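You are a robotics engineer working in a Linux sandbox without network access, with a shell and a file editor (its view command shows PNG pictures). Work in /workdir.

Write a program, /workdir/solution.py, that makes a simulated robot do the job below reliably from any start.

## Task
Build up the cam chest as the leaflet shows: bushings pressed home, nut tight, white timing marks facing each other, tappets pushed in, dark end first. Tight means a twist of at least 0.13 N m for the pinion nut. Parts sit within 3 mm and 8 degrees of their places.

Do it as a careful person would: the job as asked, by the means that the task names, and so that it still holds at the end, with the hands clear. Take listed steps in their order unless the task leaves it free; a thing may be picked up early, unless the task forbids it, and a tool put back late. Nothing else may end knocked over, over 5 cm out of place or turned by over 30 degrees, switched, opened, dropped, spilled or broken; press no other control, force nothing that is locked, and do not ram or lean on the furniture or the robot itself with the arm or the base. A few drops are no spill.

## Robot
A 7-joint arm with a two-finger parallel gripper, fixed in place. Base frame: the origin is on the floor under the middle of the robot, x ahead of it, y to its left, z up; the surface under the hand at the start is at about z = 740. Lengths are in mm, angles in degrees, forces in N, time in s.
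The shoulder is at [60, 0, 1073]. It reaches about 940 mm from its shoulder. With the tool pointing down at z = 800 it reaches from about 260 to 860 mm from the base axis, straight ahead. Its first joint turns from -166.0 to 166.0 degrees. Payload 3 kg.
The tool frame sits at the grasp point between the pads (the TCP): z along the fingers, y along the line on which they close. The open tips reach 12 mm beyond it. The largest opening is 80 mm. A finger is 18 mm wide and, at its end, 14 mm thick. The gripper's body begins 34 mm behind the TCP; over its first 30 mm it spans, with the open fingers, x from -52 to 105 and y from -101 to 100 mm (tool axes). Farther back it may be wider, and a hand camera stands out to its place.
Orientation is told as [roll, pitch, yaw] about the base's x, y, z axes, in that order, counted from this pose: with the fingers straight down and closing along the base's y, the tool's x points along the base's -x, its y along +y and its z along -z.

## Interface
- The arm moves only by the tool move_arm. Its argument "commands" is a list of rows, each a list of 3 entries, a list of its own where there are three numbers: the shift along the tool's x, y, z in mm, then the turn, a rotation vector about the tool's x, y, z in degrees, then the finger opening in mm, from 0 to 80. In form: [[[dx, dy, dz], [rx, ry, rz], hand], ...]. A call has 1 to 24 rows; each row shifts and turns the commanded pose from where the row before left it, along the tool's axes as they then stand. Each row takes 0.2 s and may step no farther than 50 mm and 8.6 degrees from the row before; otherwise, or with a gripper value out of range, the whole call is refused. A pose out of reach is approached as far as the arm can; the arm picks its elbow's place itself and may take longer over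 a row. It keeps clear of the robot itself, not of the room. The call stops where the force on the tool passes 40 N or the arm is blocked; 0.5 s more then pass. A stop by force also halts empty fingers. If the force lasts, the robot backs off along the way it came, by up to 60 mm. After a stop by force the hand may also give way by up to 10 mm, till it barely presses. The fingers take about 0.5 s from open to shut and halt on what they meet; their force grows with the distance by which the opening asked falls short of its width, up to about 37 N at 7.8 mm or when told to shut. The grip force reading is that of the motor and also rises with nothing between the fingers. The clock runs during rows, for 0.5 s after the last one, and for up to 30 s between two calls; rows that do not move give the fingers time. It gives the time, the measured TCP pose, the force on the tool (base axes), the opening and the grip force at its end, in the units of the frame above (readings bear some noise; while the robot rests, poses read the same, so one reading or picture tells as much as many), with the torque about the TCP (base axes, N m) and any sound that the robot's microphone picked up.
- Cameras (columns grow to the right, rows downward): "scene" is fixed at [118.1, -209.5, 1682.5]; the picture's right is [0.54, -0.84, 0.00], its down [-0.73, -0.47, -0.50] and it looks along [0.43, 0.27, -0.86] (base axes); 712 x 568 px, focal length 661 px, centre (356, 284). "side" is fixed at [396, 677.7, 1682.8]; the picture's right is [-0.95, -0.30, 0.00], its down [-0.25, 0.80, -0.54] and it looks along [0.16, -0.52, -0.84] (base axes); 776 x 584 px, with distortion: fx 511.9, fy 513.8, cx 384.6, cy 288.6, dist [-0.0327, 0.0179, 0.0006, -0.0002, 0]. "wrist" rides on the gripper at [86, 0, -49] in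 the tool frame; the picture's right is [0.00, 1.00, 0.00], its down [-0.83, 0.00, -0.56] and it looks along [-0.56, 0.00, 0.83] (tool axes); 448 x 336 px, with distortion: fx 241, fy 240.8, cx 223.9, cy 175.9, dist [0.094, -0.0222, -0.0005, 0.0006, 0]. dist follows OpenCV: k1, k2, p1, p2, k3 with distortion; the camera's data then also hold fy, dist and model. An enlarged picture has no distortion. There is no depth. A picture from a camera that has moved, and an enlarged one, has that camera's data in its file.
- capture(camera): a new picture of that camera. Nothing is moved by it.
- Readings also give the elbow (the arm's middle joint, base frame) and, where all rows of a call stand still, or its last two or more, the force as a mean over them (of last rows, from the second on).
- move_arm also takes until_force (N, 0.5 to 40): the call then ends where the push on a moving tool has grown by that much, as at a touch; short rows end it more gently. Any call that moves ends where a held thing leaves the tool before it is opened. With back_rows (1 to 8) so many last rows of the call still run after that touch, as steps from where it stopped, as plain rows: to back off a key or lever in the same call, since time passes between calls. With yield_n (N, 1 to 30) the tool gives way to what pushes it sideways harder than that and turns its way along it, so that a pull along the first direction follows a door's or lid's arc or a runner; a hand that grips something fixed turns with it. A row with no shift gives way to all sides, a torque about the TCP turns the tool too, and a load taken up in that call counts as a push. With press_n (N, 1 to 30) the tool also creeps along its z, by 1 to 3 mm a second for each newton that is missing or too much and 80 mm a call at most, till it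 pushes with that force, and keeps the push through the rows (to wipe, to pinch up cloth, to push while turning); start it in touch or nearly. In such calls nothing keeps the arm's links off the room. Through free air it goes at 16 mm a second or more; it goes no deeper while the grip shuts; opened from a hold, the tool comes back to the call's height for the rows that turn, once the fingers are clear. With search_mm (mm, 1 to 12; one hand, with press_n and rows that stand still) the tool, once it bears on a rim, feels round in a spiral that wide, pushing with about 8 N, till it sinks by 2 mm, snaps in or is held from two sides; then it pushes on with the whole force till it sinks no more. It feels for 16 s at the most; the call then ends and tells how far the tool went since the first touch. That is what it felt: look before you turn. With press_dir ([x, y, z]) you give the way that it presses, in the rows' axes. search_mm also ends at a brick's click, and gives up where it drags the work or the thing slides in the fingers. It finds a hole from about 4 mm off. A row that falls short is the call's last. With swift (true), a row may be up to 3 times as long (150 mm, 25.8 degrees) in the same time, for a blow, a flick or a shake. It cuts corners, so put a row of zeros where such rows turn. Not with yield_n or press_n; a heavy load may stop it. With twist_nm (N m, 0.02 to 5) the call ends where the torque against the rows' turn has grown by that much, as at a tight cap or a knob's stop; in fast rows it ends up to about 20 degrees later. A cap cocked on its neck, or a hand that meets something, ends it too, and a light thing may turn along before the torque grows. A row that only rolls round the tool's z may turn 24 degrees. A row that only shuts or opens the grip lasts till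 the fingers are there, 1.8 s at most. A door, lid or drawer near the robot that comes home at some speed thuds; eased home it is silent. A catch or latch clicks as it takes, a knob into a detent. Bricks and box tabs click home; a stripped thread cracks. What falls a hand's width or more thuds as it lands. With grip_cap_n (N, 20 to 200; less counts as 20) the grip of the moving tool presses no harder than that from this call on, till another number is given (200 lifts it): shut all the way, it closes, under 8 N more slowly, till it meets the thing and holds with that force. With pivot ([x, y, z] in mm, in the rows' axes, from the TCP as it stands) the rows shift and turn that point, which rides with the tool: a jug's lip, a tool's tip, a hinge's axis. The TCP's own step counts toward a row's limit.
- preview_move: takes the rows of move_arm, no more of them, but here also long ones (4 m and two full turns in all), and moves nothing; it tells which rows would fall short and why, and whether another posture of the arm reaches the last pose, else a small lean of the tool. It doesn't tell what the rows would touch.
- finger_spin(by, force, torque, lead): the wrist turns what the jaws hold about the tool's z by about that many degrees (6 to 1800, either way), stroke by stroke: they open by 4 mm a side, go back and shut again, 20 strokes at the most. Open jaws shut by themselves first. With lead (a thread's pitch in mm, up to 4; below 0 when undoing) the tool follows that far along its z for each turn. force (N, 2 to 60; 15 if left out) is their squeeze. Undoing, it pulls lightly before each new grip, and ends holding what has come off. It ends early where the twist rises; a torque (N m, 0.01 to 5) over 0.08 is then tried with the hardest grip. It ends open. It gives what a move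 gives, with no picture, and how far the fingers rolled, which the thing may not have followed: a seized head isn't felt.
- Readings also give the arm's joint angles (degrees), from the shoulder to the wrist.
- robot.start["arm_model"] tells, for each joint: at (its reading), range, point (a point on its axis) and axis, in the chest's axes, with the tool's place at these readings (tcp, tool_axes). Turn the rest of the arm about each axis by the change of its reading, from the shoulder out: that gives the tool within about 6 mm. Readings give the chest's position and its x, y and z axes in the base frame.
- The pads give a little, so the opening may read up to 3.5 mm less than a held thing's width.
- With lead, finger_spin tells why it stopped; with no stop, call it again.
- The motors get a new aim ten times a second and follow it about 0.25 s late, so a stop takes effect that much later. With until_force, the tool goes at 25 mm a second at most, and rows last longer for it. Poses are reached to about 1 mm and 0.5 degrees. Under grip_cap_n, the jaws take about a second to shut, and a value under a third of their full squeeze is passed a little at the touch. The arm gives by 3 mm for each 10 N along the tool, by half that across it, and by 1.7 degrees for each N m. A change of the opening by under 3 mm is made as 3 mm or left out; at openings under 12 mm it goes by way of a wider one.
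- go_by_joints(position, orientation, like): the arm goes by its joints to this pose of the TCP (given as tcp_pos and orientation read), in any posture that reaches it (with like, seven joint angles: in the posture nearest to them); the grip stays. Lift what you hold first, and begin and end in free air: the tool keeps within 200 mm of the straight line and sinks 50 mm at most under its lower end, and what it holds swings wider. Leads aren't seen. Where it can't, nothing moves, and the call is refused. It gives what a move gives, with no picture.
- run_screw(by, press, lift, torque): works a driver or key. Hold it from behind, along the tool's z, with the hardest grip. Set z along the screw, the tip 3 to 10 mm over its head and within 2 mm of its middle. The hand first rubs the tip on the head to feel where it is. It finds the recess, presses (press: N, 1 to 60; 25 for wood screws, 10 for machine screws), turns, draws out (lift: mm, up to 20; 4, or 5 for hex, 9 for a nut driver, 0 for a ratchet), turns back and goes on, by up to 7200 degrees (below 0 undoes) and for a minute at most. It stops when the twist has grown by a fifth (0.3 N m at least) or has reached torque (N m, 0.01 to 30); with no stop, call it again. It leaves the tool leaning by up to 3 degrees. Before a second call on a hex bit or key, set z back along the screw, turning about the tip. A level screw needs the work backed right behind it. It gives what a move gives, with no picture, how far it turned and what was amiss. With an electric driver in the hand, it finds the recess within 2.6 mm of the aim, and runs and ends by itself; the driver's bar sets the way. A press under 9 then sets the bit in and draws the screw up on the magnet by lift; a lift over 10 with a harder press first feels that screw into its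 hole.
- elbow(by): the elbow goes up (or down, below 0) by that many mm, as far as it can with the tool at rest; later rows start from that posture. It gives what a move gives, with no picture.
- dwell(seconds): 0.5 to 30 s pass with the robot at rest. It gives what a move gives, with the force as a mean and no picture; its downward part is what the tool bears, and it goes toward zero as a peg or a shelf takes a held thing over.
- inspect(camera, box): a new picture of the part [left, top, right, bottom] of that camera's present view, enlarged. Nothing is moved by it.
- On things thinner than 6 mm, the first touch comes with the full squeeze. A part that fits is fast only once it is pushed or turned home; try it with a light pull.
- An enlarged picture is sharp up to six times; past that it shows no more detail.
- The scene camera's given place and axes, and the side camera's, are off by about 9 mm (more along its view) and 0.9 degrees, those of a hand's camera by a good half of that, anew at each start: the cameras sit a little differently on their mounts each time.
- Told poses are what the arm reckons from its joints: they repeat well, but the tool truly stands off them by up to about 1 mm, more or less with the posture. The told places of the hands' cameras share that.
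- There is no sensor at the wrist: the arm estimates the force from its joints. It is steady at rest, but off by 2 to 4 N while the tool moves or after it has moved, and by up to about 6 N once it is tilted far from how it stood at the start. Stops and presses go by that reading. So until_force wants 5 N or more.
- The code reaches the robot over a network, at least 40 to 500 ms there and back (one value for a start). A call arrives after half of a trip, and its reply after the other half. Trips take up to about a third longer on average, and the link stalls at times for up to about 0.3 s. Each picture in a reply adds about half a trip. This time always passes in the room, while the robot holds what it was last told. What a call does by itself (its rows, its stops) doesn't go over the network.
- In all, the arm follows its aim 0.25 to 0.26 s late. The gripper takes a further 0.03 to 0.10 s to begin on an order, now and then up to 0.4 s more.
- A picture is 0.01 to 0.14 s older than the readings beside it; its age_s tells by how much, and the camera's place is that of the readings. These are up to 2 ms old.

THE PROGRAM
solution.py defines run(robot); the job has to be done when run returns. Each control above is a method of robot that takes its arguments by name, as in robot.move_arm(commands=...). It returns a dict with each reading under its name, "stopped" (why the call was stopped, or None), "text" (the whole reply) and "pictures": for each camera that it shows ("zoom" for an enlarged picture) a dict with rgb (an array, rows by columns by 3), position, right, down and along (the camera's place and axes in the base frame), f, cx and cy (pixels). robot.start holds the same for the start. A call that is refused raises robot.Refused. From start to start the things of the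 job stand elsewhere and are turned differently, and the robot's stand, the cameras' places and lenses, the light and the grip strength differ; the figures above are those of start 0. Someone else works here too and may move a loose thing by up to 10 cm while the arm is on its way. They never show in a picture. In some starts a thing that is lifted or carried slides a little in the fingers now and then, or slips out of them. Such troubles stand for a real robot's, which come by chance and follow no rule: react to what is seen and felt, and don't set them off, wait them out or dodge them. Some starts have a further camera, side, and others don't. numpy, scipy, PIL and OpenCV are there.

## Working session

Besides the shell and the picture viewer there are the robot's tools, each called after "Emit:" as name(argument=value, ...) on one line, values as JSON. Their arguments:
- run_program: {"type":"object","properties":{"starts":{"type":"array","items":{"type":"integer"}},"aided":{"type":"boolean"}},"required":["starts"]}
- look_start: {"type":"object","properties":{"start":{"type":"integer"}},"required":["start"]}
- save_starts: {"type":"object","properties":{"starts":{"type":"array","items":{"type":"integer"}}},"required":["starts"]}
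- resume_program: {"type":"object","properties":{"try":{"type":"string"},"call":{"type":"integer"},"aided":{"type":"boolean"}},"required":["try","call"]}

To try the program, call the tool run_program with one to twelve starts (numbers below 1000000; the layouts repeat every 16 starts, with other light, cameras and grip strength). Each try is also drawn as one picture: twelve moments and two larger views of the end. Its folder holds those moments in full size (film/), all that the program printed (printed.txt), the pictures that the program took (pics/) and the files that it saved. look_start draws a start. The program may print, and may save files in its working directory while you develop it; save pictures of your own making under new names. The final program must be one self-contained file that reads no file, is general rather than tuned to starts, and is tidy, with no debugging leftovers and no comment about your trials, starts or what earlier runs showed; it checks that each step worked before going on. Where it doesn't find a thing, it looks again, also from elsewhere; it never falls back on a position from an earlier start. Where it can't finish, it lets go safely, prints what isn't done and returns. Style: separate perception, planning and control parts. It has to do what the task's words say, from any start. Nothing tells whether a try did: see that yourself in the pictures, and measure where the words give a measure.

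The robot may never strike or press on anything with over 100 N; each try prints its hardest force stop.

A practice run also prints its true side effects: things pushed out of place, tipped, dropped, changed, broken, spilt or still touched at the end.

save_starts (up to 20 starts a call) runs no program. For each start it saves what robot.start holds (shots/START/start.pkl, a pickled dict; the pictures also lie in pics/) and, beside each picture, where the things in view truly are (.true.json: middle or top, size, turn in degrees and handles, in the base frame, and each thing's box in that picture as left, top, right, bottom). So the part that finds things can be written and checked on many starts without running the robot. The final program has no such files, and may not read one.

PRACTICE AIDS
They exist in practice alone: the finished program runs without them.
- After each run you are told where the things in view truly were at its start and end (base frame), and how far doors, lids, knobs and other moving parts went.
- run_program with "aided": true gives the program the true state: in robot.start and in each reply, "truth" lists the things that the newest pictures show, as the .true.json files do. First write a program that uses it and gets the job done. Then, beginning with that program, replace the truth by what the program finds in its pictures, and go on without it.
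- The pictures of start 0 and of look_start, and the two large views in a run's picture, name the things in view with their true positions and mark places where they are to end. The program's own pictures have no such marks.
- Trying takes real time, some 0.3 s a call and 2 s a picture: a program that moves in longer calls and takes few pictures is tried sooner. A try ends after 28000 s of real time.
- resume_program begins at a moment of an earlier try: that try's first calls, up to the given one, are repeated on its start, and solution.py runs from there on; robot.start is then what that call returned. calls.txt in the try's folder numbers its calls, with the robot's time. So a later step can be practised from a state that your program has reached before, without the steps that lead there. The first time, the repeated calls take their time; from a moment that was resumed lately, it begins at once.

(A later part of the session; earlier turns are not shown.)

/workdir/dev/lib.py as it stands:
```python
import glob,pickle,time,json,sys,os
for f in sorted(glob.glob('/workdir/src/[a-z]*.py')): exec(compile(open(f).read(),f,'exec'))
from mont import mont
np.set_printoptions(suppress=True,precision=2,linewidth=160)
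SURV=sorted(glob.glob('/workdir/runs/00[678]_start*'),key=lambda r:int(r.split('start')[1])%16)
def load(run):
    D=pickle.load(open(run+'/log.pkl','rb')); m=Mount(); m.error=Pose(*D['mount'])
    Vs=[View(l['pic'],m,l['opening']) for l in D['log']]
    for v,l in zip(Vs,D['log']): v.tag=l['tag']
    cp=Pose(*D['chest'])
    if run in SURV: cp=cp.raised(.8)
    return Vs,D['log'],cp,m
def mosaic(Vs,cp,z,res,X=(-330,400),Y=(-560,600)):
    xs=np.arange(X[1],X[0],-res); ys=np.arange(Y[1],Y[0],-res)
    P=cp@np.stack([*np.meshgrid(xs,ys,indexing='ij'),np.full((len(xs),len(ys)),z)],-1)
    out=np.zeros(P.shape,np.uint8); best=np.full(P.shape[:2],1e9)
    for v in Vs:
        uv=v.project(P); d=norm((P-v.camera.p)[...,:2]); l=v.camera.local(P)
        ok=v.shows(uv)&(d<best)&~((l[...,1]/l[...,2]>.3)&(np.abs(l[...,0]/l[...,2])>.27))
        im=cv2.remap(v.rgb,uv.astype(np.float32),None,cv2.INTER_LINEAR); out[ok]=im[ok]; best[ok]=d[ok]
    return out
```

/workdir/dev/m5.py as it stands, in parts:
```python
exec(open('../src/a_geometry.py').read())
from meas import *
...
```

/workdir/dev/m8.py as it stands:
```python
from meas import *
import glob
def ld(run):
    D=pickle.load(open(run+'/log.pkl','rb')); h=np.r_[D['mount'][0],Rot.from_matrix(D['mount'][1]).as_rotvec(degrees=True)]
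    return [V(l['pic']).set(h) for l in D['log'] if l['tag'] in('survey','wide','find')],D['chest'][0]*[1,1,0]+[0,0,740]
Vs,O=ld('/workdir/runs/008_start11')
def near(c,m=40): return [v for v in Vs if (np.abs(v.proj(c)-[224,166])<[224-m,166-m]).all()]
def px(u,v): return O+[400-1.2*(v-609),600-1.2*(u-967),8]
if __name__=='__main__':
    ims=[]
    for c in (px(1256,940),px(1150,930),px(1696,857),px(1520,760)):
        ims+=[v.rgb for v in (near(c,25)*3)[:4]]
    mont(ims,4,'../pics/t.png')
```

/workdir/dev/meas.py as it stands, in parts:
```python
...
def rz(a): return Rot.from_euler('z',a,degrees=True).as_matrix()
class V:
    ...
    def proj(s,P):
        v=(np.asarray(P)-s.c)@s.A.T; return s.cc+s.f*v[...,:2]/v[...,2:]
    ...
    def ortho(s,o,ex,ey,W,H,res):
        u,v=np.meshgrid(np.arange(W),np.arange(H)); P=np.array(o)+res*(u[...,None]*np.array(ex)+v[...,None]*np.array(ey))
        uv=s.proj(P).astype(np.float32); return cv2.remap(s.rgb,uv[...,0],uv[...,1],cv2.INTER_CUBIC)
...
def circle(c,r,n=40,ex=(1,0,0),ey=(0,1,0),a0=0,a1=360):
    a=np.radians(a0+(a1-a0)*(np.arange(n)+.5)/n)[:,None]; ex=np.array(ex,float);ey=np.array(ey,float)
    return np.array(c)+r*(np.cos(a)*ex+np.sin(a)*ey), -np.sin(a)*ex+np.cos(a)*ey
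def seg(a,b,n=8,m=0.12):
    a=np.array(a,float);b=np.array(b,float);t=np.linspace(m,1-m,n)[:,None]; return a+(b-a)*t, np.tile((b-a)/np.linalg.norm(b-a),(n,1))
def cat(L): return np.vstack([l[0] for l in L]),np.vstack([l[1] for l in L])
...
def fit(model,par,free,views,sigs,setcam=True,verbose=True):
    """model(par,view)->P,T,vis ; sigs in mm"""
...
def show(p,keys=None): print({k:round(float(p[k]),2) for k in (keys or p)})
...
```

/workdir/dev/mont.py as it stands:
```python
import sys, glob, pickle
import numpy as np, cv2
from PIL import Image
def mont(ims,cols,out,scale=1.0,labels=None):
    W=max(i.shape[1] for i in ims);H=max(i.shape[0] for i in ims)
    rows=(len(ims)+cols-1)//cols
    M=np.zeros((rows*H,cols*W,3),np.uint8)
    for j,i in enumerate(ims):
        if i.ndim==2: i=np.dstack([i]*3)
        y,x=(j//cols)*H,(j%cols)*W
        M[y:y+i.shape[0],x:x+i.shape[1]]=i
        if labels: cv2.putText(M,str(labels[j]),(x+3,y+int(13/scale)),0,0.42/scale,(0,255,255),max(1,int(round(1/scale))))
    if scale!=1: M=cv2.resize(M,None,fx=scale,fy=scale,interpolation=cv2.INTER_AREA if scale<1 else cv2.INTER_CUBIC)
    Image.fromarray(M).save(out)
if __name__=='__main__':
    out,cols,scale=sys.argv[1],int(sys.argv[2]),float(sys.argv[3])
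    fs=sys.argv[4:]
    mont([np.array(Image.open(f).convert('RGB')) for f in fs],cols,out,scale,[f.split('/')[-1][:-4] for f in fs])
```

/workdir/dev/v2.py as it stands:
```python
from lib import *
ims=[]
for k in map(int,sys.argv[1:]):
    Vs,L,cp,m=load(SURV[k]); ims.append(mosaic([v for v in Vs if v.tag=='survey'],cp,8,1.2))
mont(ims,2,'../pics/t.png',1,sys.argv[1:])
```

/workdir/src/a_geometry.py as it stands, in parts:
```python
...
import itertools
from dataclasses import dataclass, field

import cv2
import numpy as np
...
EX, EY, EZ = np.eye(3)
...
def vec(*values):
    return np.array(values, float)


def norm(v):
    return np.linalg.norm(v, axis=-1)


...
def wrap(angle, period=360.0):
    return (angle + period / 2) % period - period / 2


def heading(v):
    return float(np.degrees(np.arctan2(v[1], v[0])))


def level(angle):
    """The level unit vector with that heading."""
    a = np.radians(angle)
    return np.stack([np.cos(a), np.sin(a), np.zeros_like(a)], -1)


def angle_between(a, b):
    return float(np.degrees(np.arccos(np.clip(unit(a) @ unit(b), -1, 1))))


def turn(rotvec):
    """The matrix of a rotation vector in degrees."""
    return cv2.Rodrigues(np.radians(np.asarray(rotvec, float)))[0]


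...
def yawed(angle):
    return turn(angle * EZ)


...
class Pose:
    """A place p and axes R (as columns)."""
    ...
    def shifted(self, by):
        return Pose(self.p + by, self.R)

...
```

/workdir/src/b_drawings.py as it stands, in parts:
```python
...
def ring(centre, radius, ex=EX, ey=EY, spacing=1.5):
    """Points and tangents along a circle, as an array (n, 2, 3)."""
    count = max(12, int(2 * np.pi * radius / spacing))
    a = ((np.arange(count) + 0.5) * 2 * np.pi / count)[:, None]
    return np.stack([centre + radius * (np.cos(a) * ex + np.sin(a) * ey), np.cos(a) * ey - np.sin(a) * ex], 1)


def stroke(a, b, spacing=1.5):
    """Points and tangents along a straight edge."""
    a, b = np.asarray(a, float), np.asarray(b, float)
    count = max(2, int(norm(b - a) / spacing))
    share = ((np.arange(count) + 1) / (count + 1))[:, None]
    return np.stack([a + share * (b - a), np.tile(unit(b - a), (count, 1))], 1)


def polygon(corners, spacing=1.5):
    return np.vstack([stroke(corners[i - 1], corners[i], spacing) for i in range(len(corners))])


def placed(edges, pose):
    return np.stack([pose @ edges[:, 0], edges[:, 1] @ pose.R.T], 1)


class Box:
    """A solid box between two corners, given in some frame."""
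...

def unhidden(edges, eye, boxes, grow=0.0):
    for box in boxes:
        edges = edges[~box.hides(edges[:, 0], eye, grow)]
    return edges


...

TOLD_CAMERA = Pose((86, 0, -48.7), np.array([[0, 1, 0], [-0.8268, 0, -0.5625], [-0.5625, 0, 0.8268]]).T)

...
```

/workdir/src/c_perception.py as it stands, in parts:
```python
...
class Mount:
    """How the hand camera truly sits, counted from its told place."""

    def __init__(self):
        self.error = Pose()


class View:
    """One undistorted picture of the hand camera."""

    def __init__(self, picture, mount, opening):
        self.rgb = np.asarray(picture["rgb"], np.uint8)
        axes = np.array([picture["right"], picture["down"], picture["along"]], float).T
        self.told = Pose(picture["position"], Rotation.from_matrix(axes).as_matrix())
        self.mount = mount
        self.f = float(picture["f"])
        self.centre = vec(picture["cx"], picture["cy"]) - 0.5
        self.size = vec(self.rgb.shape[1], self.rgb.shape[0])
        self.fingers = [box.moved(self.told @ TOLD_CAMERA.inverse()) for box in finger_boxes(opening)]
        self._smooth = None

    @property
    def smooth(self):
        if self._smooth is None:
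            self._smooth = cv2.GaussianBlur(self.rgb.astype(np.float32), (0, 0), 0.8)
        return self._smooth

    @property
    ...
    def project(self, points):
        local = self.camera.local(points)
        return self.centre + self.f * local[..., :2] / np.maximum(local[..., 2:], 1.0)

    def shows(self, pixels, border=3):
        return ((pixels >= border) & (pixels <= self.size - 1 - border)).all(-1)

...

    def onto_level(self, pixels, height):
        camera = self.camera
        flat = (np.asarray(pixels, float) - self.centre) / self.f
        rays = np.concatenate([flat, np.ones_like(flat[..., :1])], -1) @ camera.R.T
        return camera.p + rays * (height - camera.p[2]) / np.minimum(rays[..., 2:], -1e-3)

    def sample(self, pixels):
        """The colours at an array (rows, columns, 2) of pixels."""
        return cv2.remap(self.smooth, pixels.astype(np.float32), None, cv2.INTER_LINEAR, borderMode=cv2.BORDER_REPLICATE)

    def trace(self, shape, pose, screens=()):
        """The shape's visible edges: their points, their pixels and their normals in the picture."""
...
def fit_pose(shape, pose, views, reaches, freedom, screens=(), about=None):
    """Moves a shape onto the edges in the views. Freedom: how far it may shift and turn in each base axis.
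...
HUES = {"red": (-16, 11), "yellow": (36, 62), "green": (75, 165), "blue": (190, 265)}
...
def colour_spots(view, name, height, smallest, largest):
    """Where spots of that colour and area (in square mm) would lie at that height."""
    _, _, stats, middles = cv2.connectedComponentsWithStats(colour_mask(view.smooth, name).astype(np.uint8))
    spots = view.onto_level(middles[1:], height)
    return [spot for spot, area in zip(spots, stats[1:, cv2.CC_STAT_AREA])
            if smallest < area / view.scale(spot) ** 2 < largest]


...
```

View /workdir/pics/t.png

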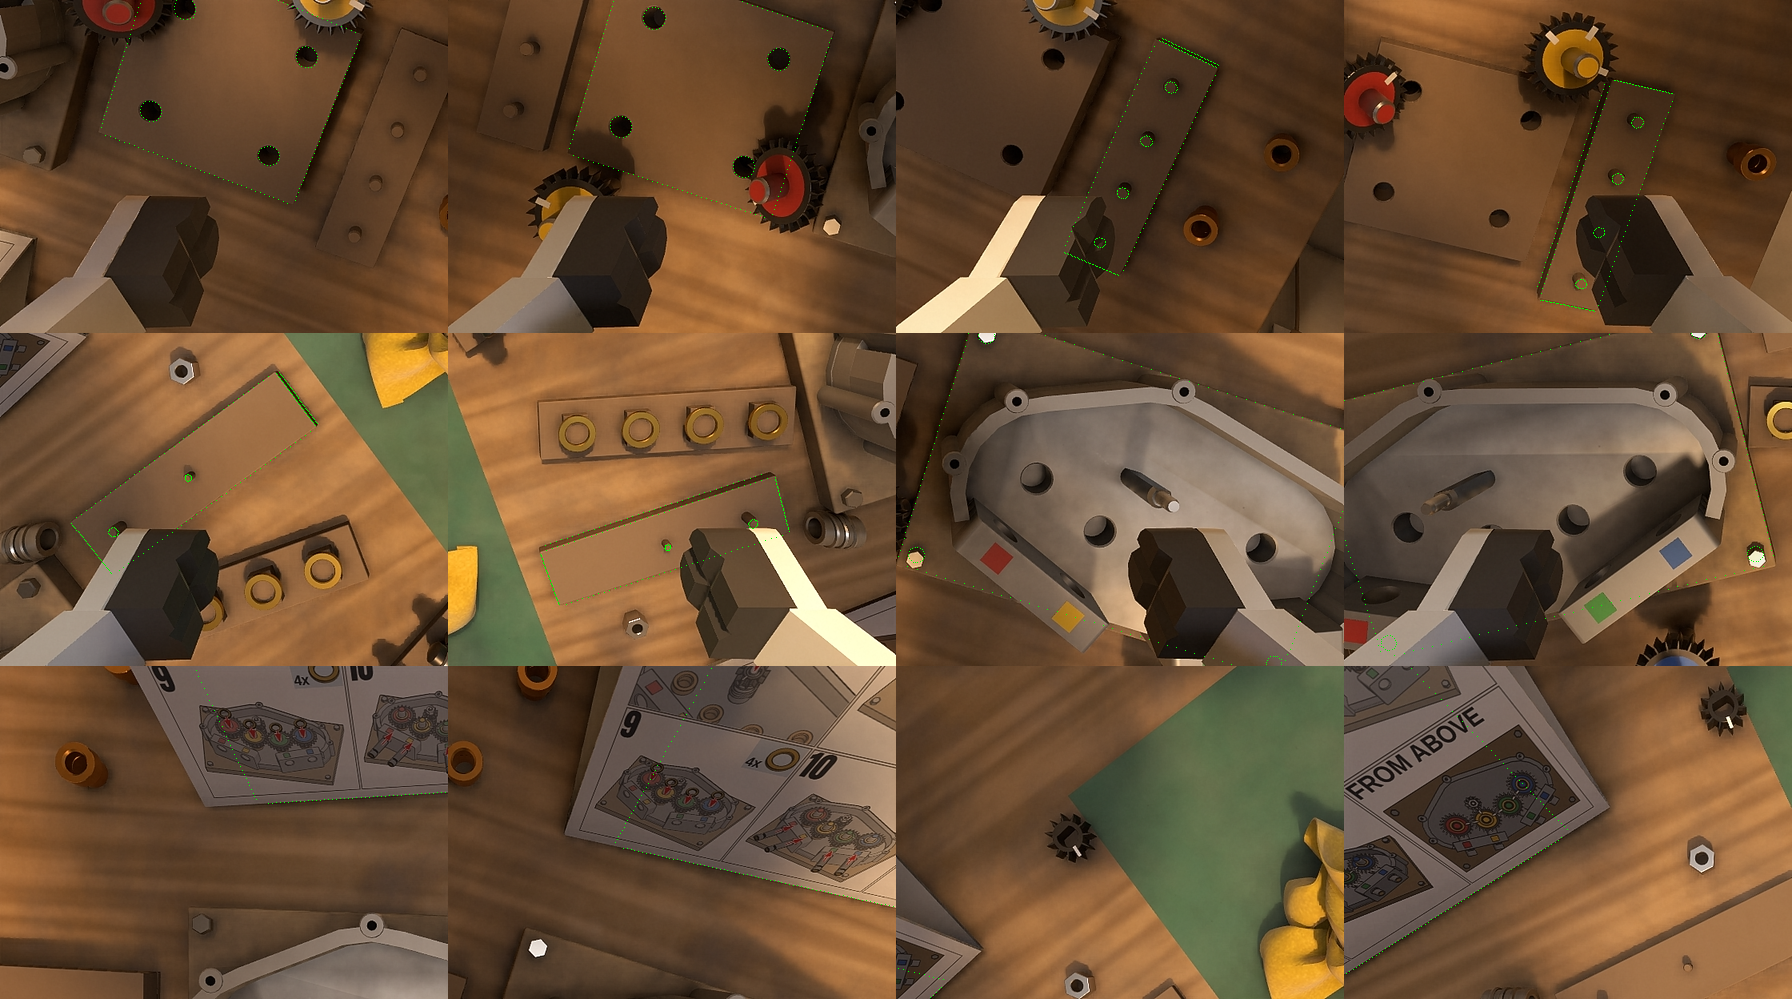

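```bash
cd /workdir/dev
cat > m10.py <<'E'
from m8 import *
a,b=px(1348,788),px(1696,757); c=(a+b)/2
def fr(p):
    c=np.array([p['x'],p['y'],740+p['z']]); R=rz(p['a']); return c,R[:,1],R@[np.sin(np.radians(p['t'])),0,np.cos(np.radians(p['t']))]
def ml(p,v):
    c,e,u=fr(p); A=c+e*p['W']; B=c-e*p['W']
    P,T=cat([seg(A,B,120,.02),seg(A,A+p['n']*u,60,.02),seg(B,B+p['n']*u,60,.02)]); return P,T,np.ones(len(P))
p=dict(x=c[0],y=c[1],z=3,a=5,W=209,t=22,n=25); vs=[v for v in Vs if any(v in near(k,0) for k in(a,b,c))]
p=fit(ml,p,'x y z a W'.split(),vs,[3,2],False,False); p['n']=60; p=fit(ml,p,'x y z a W t'.split(),vs,[3,2,1],False,False); p['n']=200; p=fit(ml,p,'x y z a W t'.split(),vs,[3,2,1,.7],False,False); show(p)
c,e,u=fr(p); sc=V(pickle.load(open('../shots/11/start.pkl','rb'))['pictures']['scene'])
ims=[v.ortho(c+e*230+u*320,-e,-u,460,340,1) for v in (sc,Vs[0],[v for v in vs if v in near(a,30)][-1])]
ims+=[Vs[1].ortho(O+[130,160,72.4],[0,-1,0],[-1,0,0],460,340,.7)]
for q in (px(1673,935),px(1705,1065)):
    vs=sorted([v for v in near(q,30) if v.f>400],key=lambda v:np.linalg.norm(v.proj(q)-[224,126])); ims.append(vs[0].ortho(q+[85,115,0],[0,-1,0],[-1,0,0],460,340,.5))
mont(ims,3,'../pics/t.png',1.25)
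E
python3 m10.py
```

```text
{'x': 785.61, 'y': -45.97, 'z': 4.28, 'a': 5.44, 'W': 210.21, 't': 28.38, 'n': 200.0}
```

View /workdir/pics/t.png

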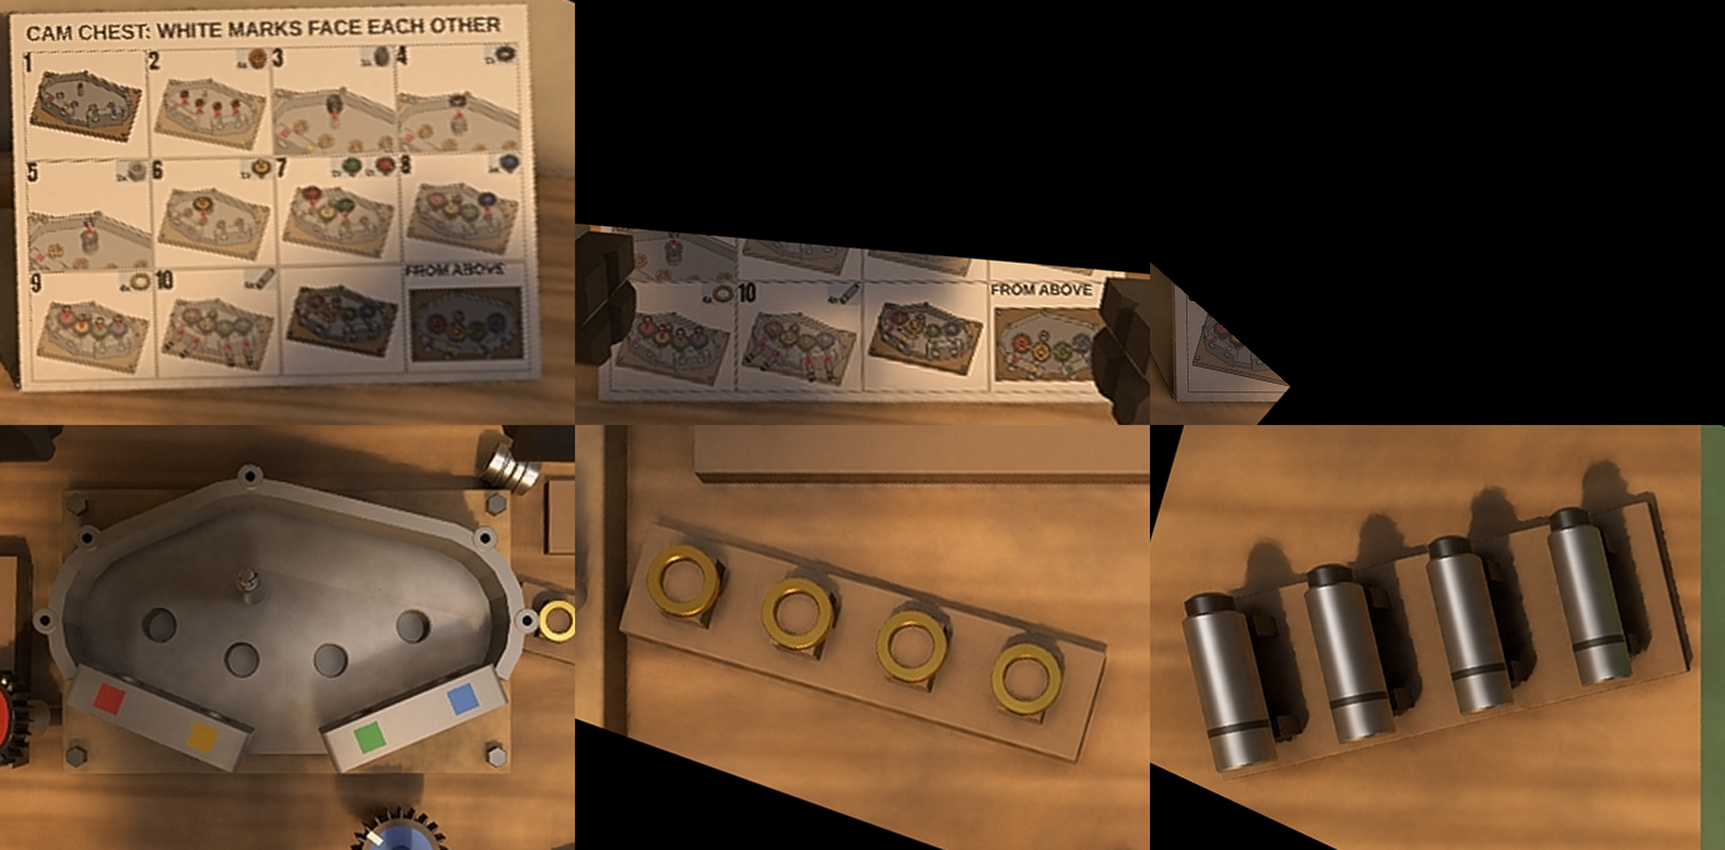

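```bash
cd /workdir
python3 - <<'E'
s=open('src/b_drawings.py').read()
head=s[:s.index('def unhidden')]
new=head+'''class Tube:
    """A cylinder round the z axis of some frame. It can be seen through its bore, but not reached through."""

    def __init__(self, radius, low, high, bore=0.0, frame=Pose()):
        self.radius, self.low, self.high, self.bore, self.frame = radius, low, high, bore, frame

    def moved(self, pose):
        return Tube(self.radius, self.low, self.high, self.bore, pose @ self.frame)

    def distance(self, points):
        local = self.frame.local(points)
        out = norm(local[..., :2]) - self.radius
        over = np.maximum(self.low - local[..., 2], local[..., 2] - self.high)
        return np.hypot(np.maximum(out, 0), np.maximum(over, 0)) + np.minimum(np.maximum(out, over), 0)

    def hides(self, points, eye, grow=0.0):
        start = self.frame.local(points)
        way = self.frame.local(eye) - start + 1e-9
        ends = np.clip((vec(self.low - grow, self.high + grow) - start[:, 2:]) / way[:, 2:], 0, 1)
        enter, leave = ends.min(1), ends.max(1)
        nearest = np.clip(-(start * way)[:, :2].sum(1) / (way * way)[:, :2].sum(1), enter, leave)
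        radii = norm(start[:, :2] + np.stack([nearest, enter, leave])[..., None] * way[:, :2])
        return (enter < leave) & (radii[0] < self.radius + grow) & (radii.max(0) > self.bore - grow)

    def skin(self, spacing):
        levels = np.linspace(self.low, self.high, int(np.ceil((self.high - self.low) / spacing)) + 1)
        return self.frame @ np.vstack([ring(z * EZ, self.radius, spacing=spacing)[:, 0] for z in levels])


def unhidden(edges, eye, solids, grow=0.0):
    for solid in solids:
        edges = edges[~solid.hides(edges[:, 0], eye, grow)]
    return edges


def rectangle(low, high, height, spacing=1.5):
    return polygon([(low[0], low[1], height), (high[0], low[1], height),
                    (high[0], high[1], height), (low[0], high[1], height)], spacing)


def around(edges, angles):
    """Copies of the edges, turned about z."""
    return np.vstack([placed(edges, Pose(R=yawed(angle))) for angle in angles])


class Chest:
    """The cam chest. Its frame lies on the bench between the two middle bores, x towards the leaflet."""

    FLOOR, WALL_TOP, BLOCK_TOP, PLATE_TOP = 38.0, 71.6, 74.7, 12.6
    BORE_RADIUS, GUIDE_HEIGHT, GUIDE_INNER, GUIDE_OUTER = 10.2, 56.1, 36.4, 60.2
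    SEATS = {
        "red": Pose((21.47, 79.88, 0), yawed(-22.5)),
        "yellow": Pose((0, 28.05, 0), yawed(-22.5)),
        "green": Pose((0, -28.05, 0), yawed(22.5)),
        "blue": Pose((21.47, -79.88, 0), yawed(22.5)),
    }
    SHAFT = vec(41.44, 20.74, 0)
    BOSSES = [(22.9, -130.9), (64.8, -107.9), (101.9, 19.5), (65.6, 106.3), (22.9, 130.9)]
    WALL = [(-12, -122), (10, -129), (35, -127), (55, -117), (69, -101), (97, 9), (97, 32), (68, 103), (53, 117),
            (35, 126), (10, 128), (-12, 122)]

    def __init__(self):
        self.patches = {name: seat @ vec(-48.3, 0, self.BLOCK_TOP) for name, seat in self.SEATS.items()}
        self.solids = [Box((-self.GUIDE_OUTER, -24 * side, 0), (-self.GUIDE_INNER, 80 * side, self.BLOCK_TOP),
                           self.SEATS[name]) for name, side in (("yellow", 1), ("green", -1))]
        for a, b in itertools.pairwise(np.array(self.WALL, float)):
            frame = Pose((*a, 0), yawed(heading(b - a)))
            self.solids.append(Box((-1, -5, 0), (norm(b - a) + 1, 4, self.WALL_TOP), frame))
        self.solids += [Tube(7, 0, self.WALL_TOP, frame=Pose((x, y, 0))) for x, y in self.BOSSES]
        self.solids += [tube.moved(Pose(self.SHAFT)) for tube in SHAFT.tubes]
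        self.screens = list(self.solids)
        self.solids += [Box((-75, -149, 0), (115, 149, self.PLATE_TOP)), Box((-58, -40, 0), (85, 40, self.FLOOR)),
                        Box((-20, -110, 0), (60, 110, self.FLOOR))]
        self.solids += [Tube(7, 0, 17.5, frame=Pose((x, y, 0))) for x in (-62, 103) for y in (-137, 137)]
        patch = rectangle((-55.4, -7.1), (-41.2, 7.1), self.BLOCK_TOP)
        self.top = np.vstack([placed(patch, seat) for seat in self.SEATS.values()]
                             + [ring(vec(x, y, self.WALL_TOP), 2.58, spacing=0.8) for x, y in self.BOSSES])
        self.bores = np.vstack([ring(seat.p + self.FLOOR * EZ, self.BORE_RADIUS) for seat in self.SEATS.values()])

    def edges(self, eye):
        return np.vstack([self.top, unhidden(self.bores, eye, self.screens, 1)])


@dataclass(eq=False)
class Kind:
    """A sort of part. All are round: z runs along the axis, up from the end that goes in first.

    A part that is fitted and timed has the chest's x and y axes.
    """

    name: str
    tubes: list
    rings: list
    flanks: list
    face: tuple
    details: np.ndarray = field(default_factory=lambda: np.zeros((0, 2, 3)))
    spins: tuple = (0,)
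    tilts: tuple = (0,)
    colour: str = ""
    marks: tuple = ()
    mark_radii: tuple = ()
    reversible: bool = False

    def __post_init__(self):
        self.length = max(tube.high for tube in self.tubes)
        self.radius = max(tube.radius for tube in self.tubes)
        self.middle = self.length / 2 * EZ
        self.lines = np.vstack([self.details] + [ring(z * EZ, radius) for radius, z in self.rings])

    def edges(self, eye):
        """The edges and outlines that can be seen from there."""
        lines = [self.lines]
        for radius, low, high in self.flanks:
            aside = np.degrees(np.arccos(min(1.0, radius / (norm(eye[:2]) + 1e-9))))
            if angle_between(eye - self.middle, EZ * np.sign(eye[2])) > 20:
                lines += [stroke(foot + low * EZ, foot + high * EZ) for foot in radius * level(heading(eye) + vec(aside, -aside))]
        return unhidden(np.vstack(lines), eye, self.tubes, -0.15)

    def lowest(self, R):
        """The height of the part's lowest point over its origin when it has these axes."""
        return min(z * R[2, 2] - tube.radius * norm(R[:2, 2]) for tube in self.tubes for z in (tube.low, tube.high))


def cam_gear(colour, marks):
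    return Kind(f"{colour} cam gear",
                tubes=[Tube(7.15, 0, 17), Tube(12.5, 17, 35), Tube(24.3, 40, 50), Tube(29.5, 42, 47), Tube(8.05, 50, 70.1),
                       Tube(6.9, 70.1, 72.1)],
                rings=[(7.15, 1.5), (24.3, 40), (24.3, 50), (19.67, 50), (8.05, 50), (8.05, 70.1), (6.18, 72.1)],
                flanks=[(7.15, 1.5, 17), (8.05, 50, 70)], face=(13, 50),
                details=around(rectangle((15.5, -2.15), (24.87, 2.15), 50.27), marks),
                tilts=(0, 60, 35, 135), colour=colour, marks=marks, mark_radii=(17, 18.5, 21, 23))


SHAFT = Kind("shaft", tubes=[Tube(7.05, 0, 77.4), Tube(4, 77.4, 91.6), Tube(3, 91.6, 93.7)],
             rings=[(4, 91.6), (3, 93.7)], flanks=[(4, 81, 91)], face=(2, 93.7))
GEARS = {"yellow": cam_gear("yellow", (-90, -10, 67.5)), "red": cam_gear("red", (-112.5,)),
         "green": cam_gear("green", (90, -67.5)), "blue": cam_gear("blue", (112.5,))}
BUSHING = Kind("bushing", tubes=[Tube(9.9, 0, 11.2, 7.4), Tube(12.85, 11.2, 18.45, 7.4), Tube(12.85, 18.45, 20, 8.5)],
               rings=[(7.4, 0), (9.9, 0.6), (12.85, 11.2), (12.85, 20), (8.53, 20), (7.4, 18.45)],
               flanks=[(9.9, 0.6, 11.2), (12.85, 11.2, 20)], face=(10.7, 20), tilts=(0, 90, 180), colour="bronze")
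WORM = Kind("worm", tubes=[Tube(11.9, 0, 31, 8.4), Tube(13.2, 7, 24, 8.4)],
            rings=[(8.41, 0), (11.9, 0), (11.9, 31), (8.41, 31), (7.44, 29.8), (7.44, 1.2)],
            flanks=[(11.9, 0, 5), (11.9, 26, 31)], face=(10.1, 31), tilts=(0, 90), colour="steel", reversible=True)
PINION = Kind("pinion", tubes=[Tube(10.4, 0, 10, 7.5), Tube(16, 1.5, 8.5, 7.5)], rings=[(10.41, 10)], flanks=[], face=(9, 10),
              details=np.vstack([
                  around(np.vstack([stroke((12.8, 1.55 * side, 8.5), (16, 0.35 * side, 8.5)) for side in (1, -1)]),
                         170 + np.arange(11) * 360 / 11),
                  around(rectangle((7.94, -1.13), (15.73, 1.13), 10.2, 1.0), [170]),
                  stroke((4.8, -5.8, 10), (4.8, 5.8, 10)),
                  [edge for edge in ring(10 * EZ, 7.53) if edge[0, 0] < 4.8]]),
              spins=(0, 11, 22), tilts=(0, 180, 90), colour="steel", marks=(170,), mark_radii=(9, 11, 13, 14.5))
NUT = Kind("nut", tubes=[Tube(8.2, 0, 11.2, 4.7), Tube(9.45, 5, 6, 8.2)], rings=[(4.76, 0), (4.76, 11.2)], flanks=[],
           face=(6.5, 11.2), details=np.vstack([polygon(9.45 * level(np.arange(6) * 60.0) + z * EZ) for z in (0, 11.2)]),
           spins=(0, 15, 30, 45), tilts=(0, 90), colour="steel", reversible=True)
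SHIM = Kind("shim", tubes=[Tube(13.39, 0, 3, 9.1)], rings=[(13.39, 0), (9.13, 0), (13.39, 3), (9.13, 3)], flanks=[],
            face=(11.2, 3), colour="brass", reversible=True)
TAPPET = Kind("tappet", tubes=[Tube(7.5, 0, 8.7), Tube(9.75, 8.7, 66)],
              rings=[(7.5, 2), (9.75, 8.7), (9.75, 50.1), (9.75, 53.1), (9.75, 65)],
              flanks=[(7.5, 2, 8), (9.75, 8.7, 65)], face=(5, 66), tilts=(90,))


class Fixture:
    """Something that stands on the bench and must be left alone."""

    def __init__(self, name, solids, outline, more=()):
        self.name, self.solids, self.outline = name, solids, outline
        self.lines = np.vstack([outline, *more])

    def edges(self, eye):
        return self.lines


def tray(name, width, length, height, pegs=(), holes=()):
    corner = vec(width, length) / 2
    solids = [Box((*-corner, 0), (*corner, height))] + [Tube(r, 0, top, frame=Pose((0, y, 0))) for y, r, top in pegs]
    outline = np.vstack([rectangle(-corner, corner, height, 3)] + [ring(vec(x, y, height), 7.6) for x, y in holes])
    return Fixture(name, solids, outline, [ring(vec(0, y, top), r, spacing=0.7) for y, r, top in pegs])


def leaflet():
    card = Pose((0, 0, 4.3), turn(28.4 * EY))
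    sides = [placed(stroke((0, y, 0), (0, y, 200), 3), card) for y in (-210, 210)]
    return Fixture("leaflet", [Box((0, -211, -4), (6, 211, 300), card), Box((0, -211, 0), (160, 211, 6))],
                   placed(stroke((0, -210, 0), (0, 210, 0), 3), card), sides)


LEAFLET = leaflet()
GEAR_HOLES = list(itertools.product((-40, 40), (-45, 45)))
GEAR_TRAY = tray("gear tray", 140, 150, 21.8, holes=GEAR_HOLES)
BUSHING_TRAY = tray("bushing tray", 50, 190, 7.8, pegs=[(y, 4.3, 15) for y in (-69, -23, 23, 69)])
WORM_TRAY = tray("worm tray", 50, 190, 7.8, pegs=[(65, 3.4, 19), (0, 2.3, 15)])
SHIM_TRAY = tray("shim tray", 45, 190, 7.8)
TAPPET_TRAY = tray("tappet tray", 70, 190, 7.8)

'''+s[s.index('TOLD_CAMERA ='):]
open('src/b_drawings.py','w').write(new)
E
cd dev && cat > t2.py <<'E'
from lib import *
# colours of faces at known places, and fit supports
Vs,L,cp,m=load('/workdir/runs/009_start12')
for tag,k,p in (('bush',BUSHING,Pose((459.8,166.4,740))),('shim',SHIM,Pose((601.8,-322.8,756))),('worm',WORM,Pose((463.6,-10.3,740))),('nut',NUT,Pose((452.6,-233.9,740),yawed(150))),('pinion',PINION,Pose((417,-351,740),yawed(94.5))),('green',GEARS['green'],Pose((718,208,740),yawed(-10.5))),('yellow',GEARS['yellow'],Pose((431,280,740),yawed(79.5)))):
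    vs=[v for v in Vs if v.tag==tag]; t=time.time()
    q,s=fit_pose(k,p,vs,(1,.7,.5,.3,.3),(3,3,3,5,5,5)); print(tag,q.p,round(angle_between(q.axis,EZ),2),round(q.yaw,1),round(s,2),round(time.time()-t,2))
    print('   ',[cv2.cvtColor(np.median(v.sample(v.project(q@ring(k.face[1]*EZ,k.face[0])[:,0])[None]),1)[None]/255,cv2.COLOR_RGB2HSV)[0,0].astype(float).round(2).tolist() for v in vs])
E
python3 t2.py
```

```text
bush [459.9  166.42 739.78] 0.14 -0.0 0.65 0.05
    [[33.37, 0.66, 0.83], [30.99, 0.7, 0.67], [28.85, 0.81, 0.47], [29.06, 0.89, 0.32], [27.85, 0.87, 0.44], [28.97, 0.88, 0.34]]
shim [ 601.81 -322.85  755.46] 0.13 -0.0 0.75 0.04
    [[36.79, 0.76, 0.38], [41.18, 0.66, 0.8], [60.98, 0.18, 0.98], [35.56, 0.81, 0.41], [36.71, 0.79, 0.33], [35.56, 0.81, 0.37], [37.9, 0.74, 0.71]]
worm [463.56 -10.28 739.65] 0.08 -0.0 0.75 0.04
    [[20.75, 0.09, 0.65], [14.22, 0.07, 0.72], [22.25, 0.2, 0.4], [28.85, 0.34, 0.32], [28.95, 0.43, 0.4], [30.9, 0.34, 0.8]]
nut [ 452.51 -233.88  739.45] 0.67 150.2 0.77 0.03
    [[22.74, 0.14, 0.58], [8.7, 0.06, 0.7], [21.29, 0.15, 0.49], [19.85, 0.14, 0.44], [25.87, 0.25, 0.3], [29.51, 0.3, 0.81]]
pinion [ 417.15 -350.76  739.73] 0.35 94.3 0.62 0.03
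    [[26.25, 0.32, 0.27], [24.28, 0.21, 0.32], [24.62, 0.21, 0.28], [25.97, 0.22, 0.26], [27.86, 0.4, 0.21], [26.67, 0.41, 0.43]]
green [717.8 207.7 739.8] 0.06 -10.4 0.61 0.06
    [[100.56, 0.42, 0.27], [85.76, 0.65, 0.18], [105.0, 0.55, 0.24], [90.39, 0.64, 0.17], [96.41, 0.59, 0.22]]
yellow [431.21 279.76 739.84] 0.1 79.6 0.66 0.08
    [[37.62, 0.82, 0.91], [38.61, 0.8, 0.94], [38.51, 0.89, 0.86], [39.1, 0.88, 0.92], [39.24, 0.9, 0.91], [38.51, 0.75, 0.98]]
```

```bash
cd /workdir && sed -i 's/Tube(8.2, 0, 11.2, 4.7)/Tube(8.2, 0, 11, 4.7)/; s/(4.76, 11.2)\]/(4.76, 11)]/; s/face=(6.5, 11.2)/face=(6.5, 11)/; s/for z in (0, 11.2)\]/for z in (0, 11)]/' src/b_drawings.py && python3 - <<'E'
s=open('src/c_perception.py').read()
s=s.replace('''        self.error = Pose()
''','''        self.error = Pose()
        self.white = np.ones(3, np.float32)
''').replace('"""How the hand camera truly sits, counted from its told place."""','"""How the hand camera truly sits, counted from its told place, and how it renders grey."""')
s=s.replace('''        self._smooth = None

    @property
    def smooth(self):
        if self._smooth is None:
            self._smooth = cv2.GaussianBlur(self.rgb.astype(np.float32), (0, 0), 0.8)
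        return self._smooth
''','''
    @cached_property
    def smooth(self):
        return cv2.GaussianBlur(self.rgb.astype(np.float32), (0, 0), 0.8)

    @cached_property
    def grain(self):
        return grain_of(self.smooth) * self.clear_of(self.fingers)

    def clear_of(self, solids):
        """A mask of the pixels that show none of these solids."""
        coarse = np.stack(np.meshgrid(*(np.arange(1.5, n, 4) for n in self.size)), -1)
        points = (self.camera.p + 1000 * self.rays(coarse)).reshape(-1, 3)
        hidden = np.any([solid.hides(points, self.camera.p, 1) for solid in solids], 0).reshape(coarse.shape[:2])
        return cv2.resize(hidden.astype(np.float32), self.rgb.shape[1::-1]) == 0
''')
s=s.replace('''    def onto_level(self, pixels, height):
        camera = self.camera
        flat = (np.asarray(pixels, float) - self.centre) / self.f
        rays = np.concatenate([flat, np.ones_like(flat[..., :1])], -1) @ camera.R.T
        return camera.p + rays * (height - camera.p[2]) / np.minimum(rays[..., 2:], -1e-3)
''','''    def rays(self, pixels):
        flat = (np.asarray(pixels, float) - self.centre) / self.f
        return np.concatenate([flat, np.ones_like(flat[..., :1])], -1) @ self.camera.R.T

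    def onto_level(self, pixels, height):
        eye, rays = self.camera.p, self.rays(pixels)
        return eye + rays * (height - eye[2]) / np.minimum(rays[..., 2:], -1e-3)

    def sees(self, point, border=3, screens=()):
        return bool(self.shows(self.project(point), border)
                    and not any(solid.hides(point[None], self.camera.p)[0] for solid in [*self.fingers, *screens]))

    def agreement(self, pixels, normals, shifts):
        """How well the picture's grain follows these edges, for each shift of them: about 0 by chance, 1 at best."""
        at = np.rint(pixels + shifts[:, None]).astype(int)
        grain = self.grain[at[..., 1].clip(0, len(self.grain) - 1), at[..., 0].clip(0, self.grain.shape[1] - 1)]
        return (grain @ ((normals[:, 0] - 1j * normals[:, 1]) ** 2).astype(np.complex64)).real / max(len(pixels), 30)
''')
s=s.replace('''class View:
''','''def grain_of(image):
    """Each pixel's edge as a complex number: twice the direction across it, and a length from 0 (none) to 1."""
    across, down = (cv2.Sobel(image, cv2.CV_32F, *order, scale=1 / 8) for order in ((1, 0), (0, 1)))

    def total(product):
        return cv2.transform(product, np.ones((1, 3), np.float32))

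    xx, yy, xy = total(across * across), total(down * down), total(across * down)
    faint = 1.5 + 0.02 * np.sqrt(total(image * image))
    grain = (xx - yy + 2j * xy) / (xx + yy + faint ** 2 + 0.3 * cv2.blur(xx + yy, (5, 5)))
    grain[[0, -1]] = grain[:, [0, -1]] = 0
    return grain.astype(np.complex64)


class View:
''')
s+='''

def grain_map(views, frame, low, high, height, cell):
    """The views' mean grain on a level plane: columns run along the frame's x, rows along its y."""
    size = tuple(np.ceil((np.array(high) - low) / cell).astype(int).tolist())
    total, count = np.zeros(size[::-1], np.complex64), np.full(size[::-1], 0.5, np.float32)
    for view in views:
        camera = view.camera
        plane = np.c_[cell * camera.R.T @ frame.R[:, :2], camera.local(frame @ vec(*low, height))]
        to_picture = np.r_[view.f * plane[:2] + np.outer(view.centre, plane[2]), plane[2:]]
        flags = cv2.INTER_LINEAR | cv2.WARP_INVERSE_MAP
        seen = cv2.erode(cv2.warpPerspective(view.clear_of(view.fingers).astype(np.uint8), to_picture, size, flags=flags), None)
        left, top, width, depth = cv2.boundingRect(seen)
        if min(width, depth) > 5:
            part = np.s_[top:top + depth, left:left + width]
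            total[part] += seen[part] * grain_of(cv2.warpPerspective(view.smooth, to_picture, size, flags=flags)[part])
            count += seen
    return total / count


def find_fixture(fixture, views, frame, low, high, yaws, count=5):
    """The likeliest poses of a fixture between two corners of a frame on the bench, each with its support."""
    cell, reach = 2.0, int(norm(fixture.outline[:, 0, :2]).max() / 2) + 2
    grain = grain_map(views, frame, low, high, fixture.outline[0, 0, 2], cell)
    grain = cv2.copyMakeBorder(np.dstack([grain.real, grain.imag]), *[reach] * 4, cv2.BORDER_CONSTANT)
    best = best_yaw = 0
    for yaw in yaws:
        outline = placed(fixture.outline, Pose(R=yawed(yaw)))
        columns, rows = np.rint(outline[:, 0, :2] / cell).astype(int).T + reach
        across = (outline[:, 1, 1] - 1j * outline[:, 1, 0]) ** 2 / len(outline)
        stencil = np.zeros((2 * reach + 1, 2 * reach + 1, 2), np.float32)
        np.add.at(stencil, (rows, columns), np.c_[across.real, across.imag])
        score = cv2.matchTemplate(grain, stencil, cv2.TM_CCORR)
        best, best_yaw = np.maximum(score, best), np.where(score > best, yaw, best_yaw)
    found = []
    for pixel in peaks(best, 12, 0.05)[:count]:
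        for yaw in best_yaw[pixel[1], pixel[0]] + vec(0, 180):
            pose = frame @ Pose((*(low + cell * pixel), 0), yawed(yaw))
            near = [view for view in views if view.shows(view.project(pose @ fixture.outline[::10, 0])).any()]
            found.append(fit_pose(fixture, pose, near, (3, 2, 1, 1), (5, 5, 0, 0, 0, 3)))
    return sorted(found, key=lambda entry: -entry[1])


def peaks(score, spacing, least):
    """The pixels with the highest scores, best first, no two nearer than the spacing."""
    score, found = score.astype(np.float32), []
    while (best := cv2.minMaxLoc(score))[1] > least:
        found.append(best[3])
        cv2.circle(score, best[3], int(spacing), least - 1, -1)
    return np.array(found, int).reshape(-1, 2)


def busy_spots(view, height, known):
    """Pixels round which edges of all directions gather, as at a small part, away from the known solids."""
    scale = view.scale(view.onto_level(view.size / 2, height))
    clear = view.clear_of([*known, *view.fingers])
    grain = view.grain * np.abs(view.grain) * clear
    real, imaginary, size = cv2.split(cv2.GaussianBlur(np.dstack([grain.real, grain.imag, np.abs(grain)]), (0, 0), 9 * scale))
    return peaks((size - np.hypot(real, imaginary)) * clear, 14 * scale, 0.03)


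def rest_axes(kind, tilt):
    """The ways that a part may be turned when it rests with this tilt."""
    if tilt % 180 == 0:
        return [turn(tilt * EY) @ yawed(spin) for spin in kind.spins]
    return [yawed(yaw) @ turn(tilt * EY) @ yawed(30) for yaw in range(0, 180 if kind.reversible else 360, 12)]


def hunch_at(kind, tilt, view, pixel, bench, reach=12):
    """The resting pose near that pixel that agrees best with one view, and its score."""
    best = (-1.0, None)
    anchor = kind.face[1] * EZ if kind.colour in HUES else kind.middle
    for R in rest_axes(kind, tilt):
        height = bench - kind.lowest(R) + (R @ anchor)[2]
        spot = view.onto_level(pixel, height)
        _, pixels, normals = view.trace(kind, Pose(spot - R @ anchor, R))
        steps = np.arange(-int(reach * view.scale(spot)), int(reach * view.scale(spot)) + 1)
        shifts = np.stack(np.meshgrid(steps, steps), -1).reshape(-1, 2)
        every = 1 + len(pixels) // 90
        scores = view.agreement(pixels[::every], normals[::every], shifts)
        if scores.max() > best[0]:
            best = (scores.max(), Pose(view.onto_level(pixel + shifts[scores.argmax()], height) - R @ anchor, R))
    return best


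def confirm(kind, pose, view, views, screens):
    """Slides a pose found in one view along its line of sight till the other views agree, and fits it to all."""
    middle = pose @ kind.middle
    sight = view.camera.p - middle
    lifts = np.arange(-8.0, 46.0)[:, None] * sight / sight[2]
    scores = np.zeros(len(lifts))
    for other in views:
        if norm(other.told.p - view.told.p) > 20 and other.sees(middle, 0):
            _, pixels, normals = other.trace(kind, pose)
            scores += other.agreement(pixels, normals, other.project(middle + lifts) - other.project(middle))
    pose = pose.shifted(lifts[(scores - 0.002 * np.abs(lifts[:, 2])).argmax()])
    middle = pose @ kind.middle
    near = [other for other in views if other.sees(middle, 5, screens)]
    if len(near) < 2:
        return pose, 0.0, near
    return *fit_pose(kind, pose, near, (2, 1.5, 1, 0.7, 0.5, 0.5), (4, 4, 4, 10, 10, 10), screens, middle), near


def face_colours(kind, pose, views):
    """The colour of a part's face in each view that shows it, without the light's cast."""
    colours = []
    for view in views:
        spots = unhidden(ring((kind.face[1] + 0.1) * EZ, kind.face[0]), pose.local(view.camera.p), kind.tubes)
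        pixels = view.project(unhidden(placed(spots, pose), view.camera.p, view.fingers)[:, 0])
        if view.shows(pixels).sum() > 5:
            colours.append(np.median(view.sample(pixels[view.shows(pixels)][None])[0], 0) / view.mount.white)
    return np.array(colours, np.float32).reshape(-1, 3)


def balance_white(chest, pose, views, mount):
    """Takes the bare metal between the chest's coloured patches as grey."""
    spots = pose @ np.array([seat @ vec(-48.3, y, chest.BLOCK_TOP) for seat in chest.SEATS.values() for y in (-14, 14)])
    colours = np.vstack([view.sample(view.project(spots)[None])[0][[view.sees(spot) for spot in spots]] for view in views])
    mount.white = np.median(colours / colours.max(1, keepdims=True).clip(1), 0)
'''
open('src/c_perception.py','w').write(s)
s=open('src/a_geometry.py').read()
s=s.replace("from dataclasses import dataclass, field\n","from dataclasses import dataclass, field\nfrom functools import cached_property\n")
open('src/a_geometry.py','w').write(s)
E
cd dev && cat > t3.py <<'E'
from lib import *
for k in map(int,sys.argv[1:]):
    Vs,L,cp,m=load(SURV[k]); S=[v for v in Vs if v.tag=='survey']; ch=Chest()
    balance_white(ch,cp,[v for v in Vs if v.tag=='cal'],m); print(k,'white',m.white)
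    for fx,lo,hi,yaws in((LEAFLET,(120,-350),(350,350),np.arange(-30,30,.7)),(GEAR_TRAY,(-250,-500),(300,520),np.arange(0,180,2)),(BUSHING_TRAY,(-250,-500),(300,520),np.arange(0,180,2)),(WORM_TRAY,(-250,-500),(300,520),np.arange(0,180,2))):
        t=time.time(); F=find_fixture(fx,S,cp,lo,hi,yaws); print('  ',fx.name,round(time.time()-t,1),[(*cp.local(p.p)[:2].round().astype(int).tolist(),round(wrap(p.yaw-cp.yaw)),round(s,2)) for p,s in F[:5]])
E
python3 t3.py 0 6 11
```

```text
0 white [1.   0.84 0.68]
   leaflet 1.4 [(207, 49, -13, 0.75), (212, 72, -13, 0.63), (218, 100, -13, 0.59), (206, 46, 167, 0.56), (200, 20, -13, 0.55)]
   gear tray 2.1 [(-27, 250, -176, 0.69), (-27, 250, 4, 0.69), (-107, 243, -176, 0.38), (-107, 243, 4, 0.38), (-34, 339, -175, 0.34)]
   bushing tray 2.0 [(16, 380, 90, 0.68), (16, 380, -90, 0.68), (100, -276, 180, 0.36), (100, -276, 0, 0.36), (45, 380, 90, 0.34)]
   worm tray 1.9 [(16, 380, -90, 0.6), (16, 380, 90, 0.58), (100, -275, 0, 0.57), (100, -275, 180, 0.53), (45, 380, -90, 0.48)]
6 white [1.   0.84 0.68]
   leaflet 1.4 [(181, -13, 2, 0.88), (180, 27, 2, 0.68), (182, -42, 2, 0.65), (184, -95, 2, 0.64), (182, -15, -178, 0.61)]
   gear tray 2.1 [(1, 254, 2, 0.85), (1, 254, -178, 0.85), (0, 278, 2, 0.35), (0, 278, -178, 0.35), (-2, 344, -178, 0.34)]
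   bushing tray 2.0 [(16, 380, 90, 0.65), (16, 380, -90, 0.65), (123, -248, 177, 0.41), (123, -248, -3, 0.41), (39, -276, 180, 0.38)]
   worm tray 1.9 [(123, -247, -3, 0.68), (123, -247, 177, 0.62), (16, 380, -90, 0.59), (15, 380, 90, 0.55), (39, -275, 180, 0.46)]
11 white [1.   0.84 0.68]
   leaflet 1.4 [(206, -66, 5, 0.92), (210, -107, 5, 0.71), (204, -42, 5, 0.7), (212, -129, 5, 0.7), (201, -18, 6, 0.65)]
   gear tray 2.2 [(0, 254, -1, 0.75), (0, 254, 179, 0.75), (80, 252, 179, 0.33), (80, 252, -1, 0.33), (0, 225, 179, 0.28)]
   bushing tray 2.1 [(15, 380, -90, 0.73), (15, 380, 90, 0.73), (100, -275, 0, 0.39), (100, -275, -180, 0.39), (100, -249, 0, 0.33)]
   worm tray 2.0 [(100, -275, 0, 0.65), (15, 380, -90, 0.61), (15, 380, 90, 0.58), (100, -275, -180, 0.58), (45, 380, -90, 0.48)]
```

```bash
cd /workdir/dev && cat > t4.py <<'E'
from lib import *
cv2.setNumThreads(1)
def hsv(c): return cv2.cvtColor(np.float32(c)[None]/255,cv2.COLOR_RGB2HSV)[0]
for k in map(int,sys.argv[1:]):
    Vs,L,cp,m=load(SURV[k]); S=[v for v in Vs if v.tag=='survey']; ch=Chest(); bench=cp.p[2]
    balance_white(ch,cp,[v for v in Vs if v.tag=='cal'],m)
    lp=find_fixture(LEAFLET,S,cp,(120,-350),(350,350),np.arange(-30,30,.7))[0][0]
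    screens=[LEAFLET.solids[0].moved(lp),Box((-55,-60,0),(85,60,70),cp),Box((-15,-120,0),(55,120,70),cp)]
    t=time.time(); spots=[(v,p) for v in S for p in busy_spots(v,bench+10,screens)]; print(k,'white',(m.white*100).round(1),len(spots),round(time.time()-t,1)); out=[]
    for kind,tilt in [(TAPPET,90),(SHIM,0),(BUSHING,0),(WORM,0),(NUT,0),(PINION,0),(BUSHING,90),(WORM,90)]+[(g,t) for g in GEARS.values() for t in (0,60,35)]:
        t=time.time(); sp=spots
        if kind.colour in HUES:
            sp=[(v,v.project(s)) for v in S for s in colour_spots(v,kind.colour,bench+45,150,1800) if v.sees(s,0,screens)]
        H=sorted([(*hunch_at(kind,tilt,v,p,bench),v) for v,p in sp],key=lambda h:-h[0]); t1=time.time()-t; R=[]
        for sc,pose,v in H[:60]:
            if any(norm(v.project(pose@kind.middle)-v.project(r[0]@kind.middle))<6 for r in R): continue
            q,s,near=confirm(kind,pose,v,S,screens)
            if s>0: R.append((q,s,sc,len(near),face_colours(kind,q,near)))
            if len(R)>=12: break
        R.sort(key=lambda r:-r[1]); out+=[(kind.name,tilt,cp.local(q@kind.middle),q.p,q.R,s,sc,n,c) for q,s,sc,n,c in R]
        print('  ',kind.name,tilt,round(t1,1),round(time.time()-t,1),'  '.join('%d,%d,%d t%d %.2f/%.2f n%d'%(*cp.local(q@kind.middle),angle_between(q.axis,EZ),s,sc,n) for q,s,sc,n,c in R[:6 if kind in(TAPPET,SHIM,BUSHING) else 3]),flush=True)
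    pickle.dump(out,open(f'/tmp/det{k}.pkl','wb'))
E
python3 t4.py 0 > /tmp/a.txt & python3 t4.py 11 > /tmp/b.txt; wait; cat /tmp/a.txt /tmp/b.txt
```

```text
Still running in the background as job /tmp/bash_jobs.1000/19fc8c6f6fb5 (pid 2747).
```

```bash
cat /tmp/a.txt /tmp/b.txt; ps aux | grep t4.py | head; free -m; kill -- -$(cat /tmp/bash_jobs.1000/19fc8c6f6fb5/pid)
```

```text
agent     2774  0.0  0.0   4320  2676 ?        S    14:29   0:00 grep t4.py
               total        used        free      shared  buff/cache   available
Mem:            3984         898        3066          13         242        3086
Swap:              0           0           0
```

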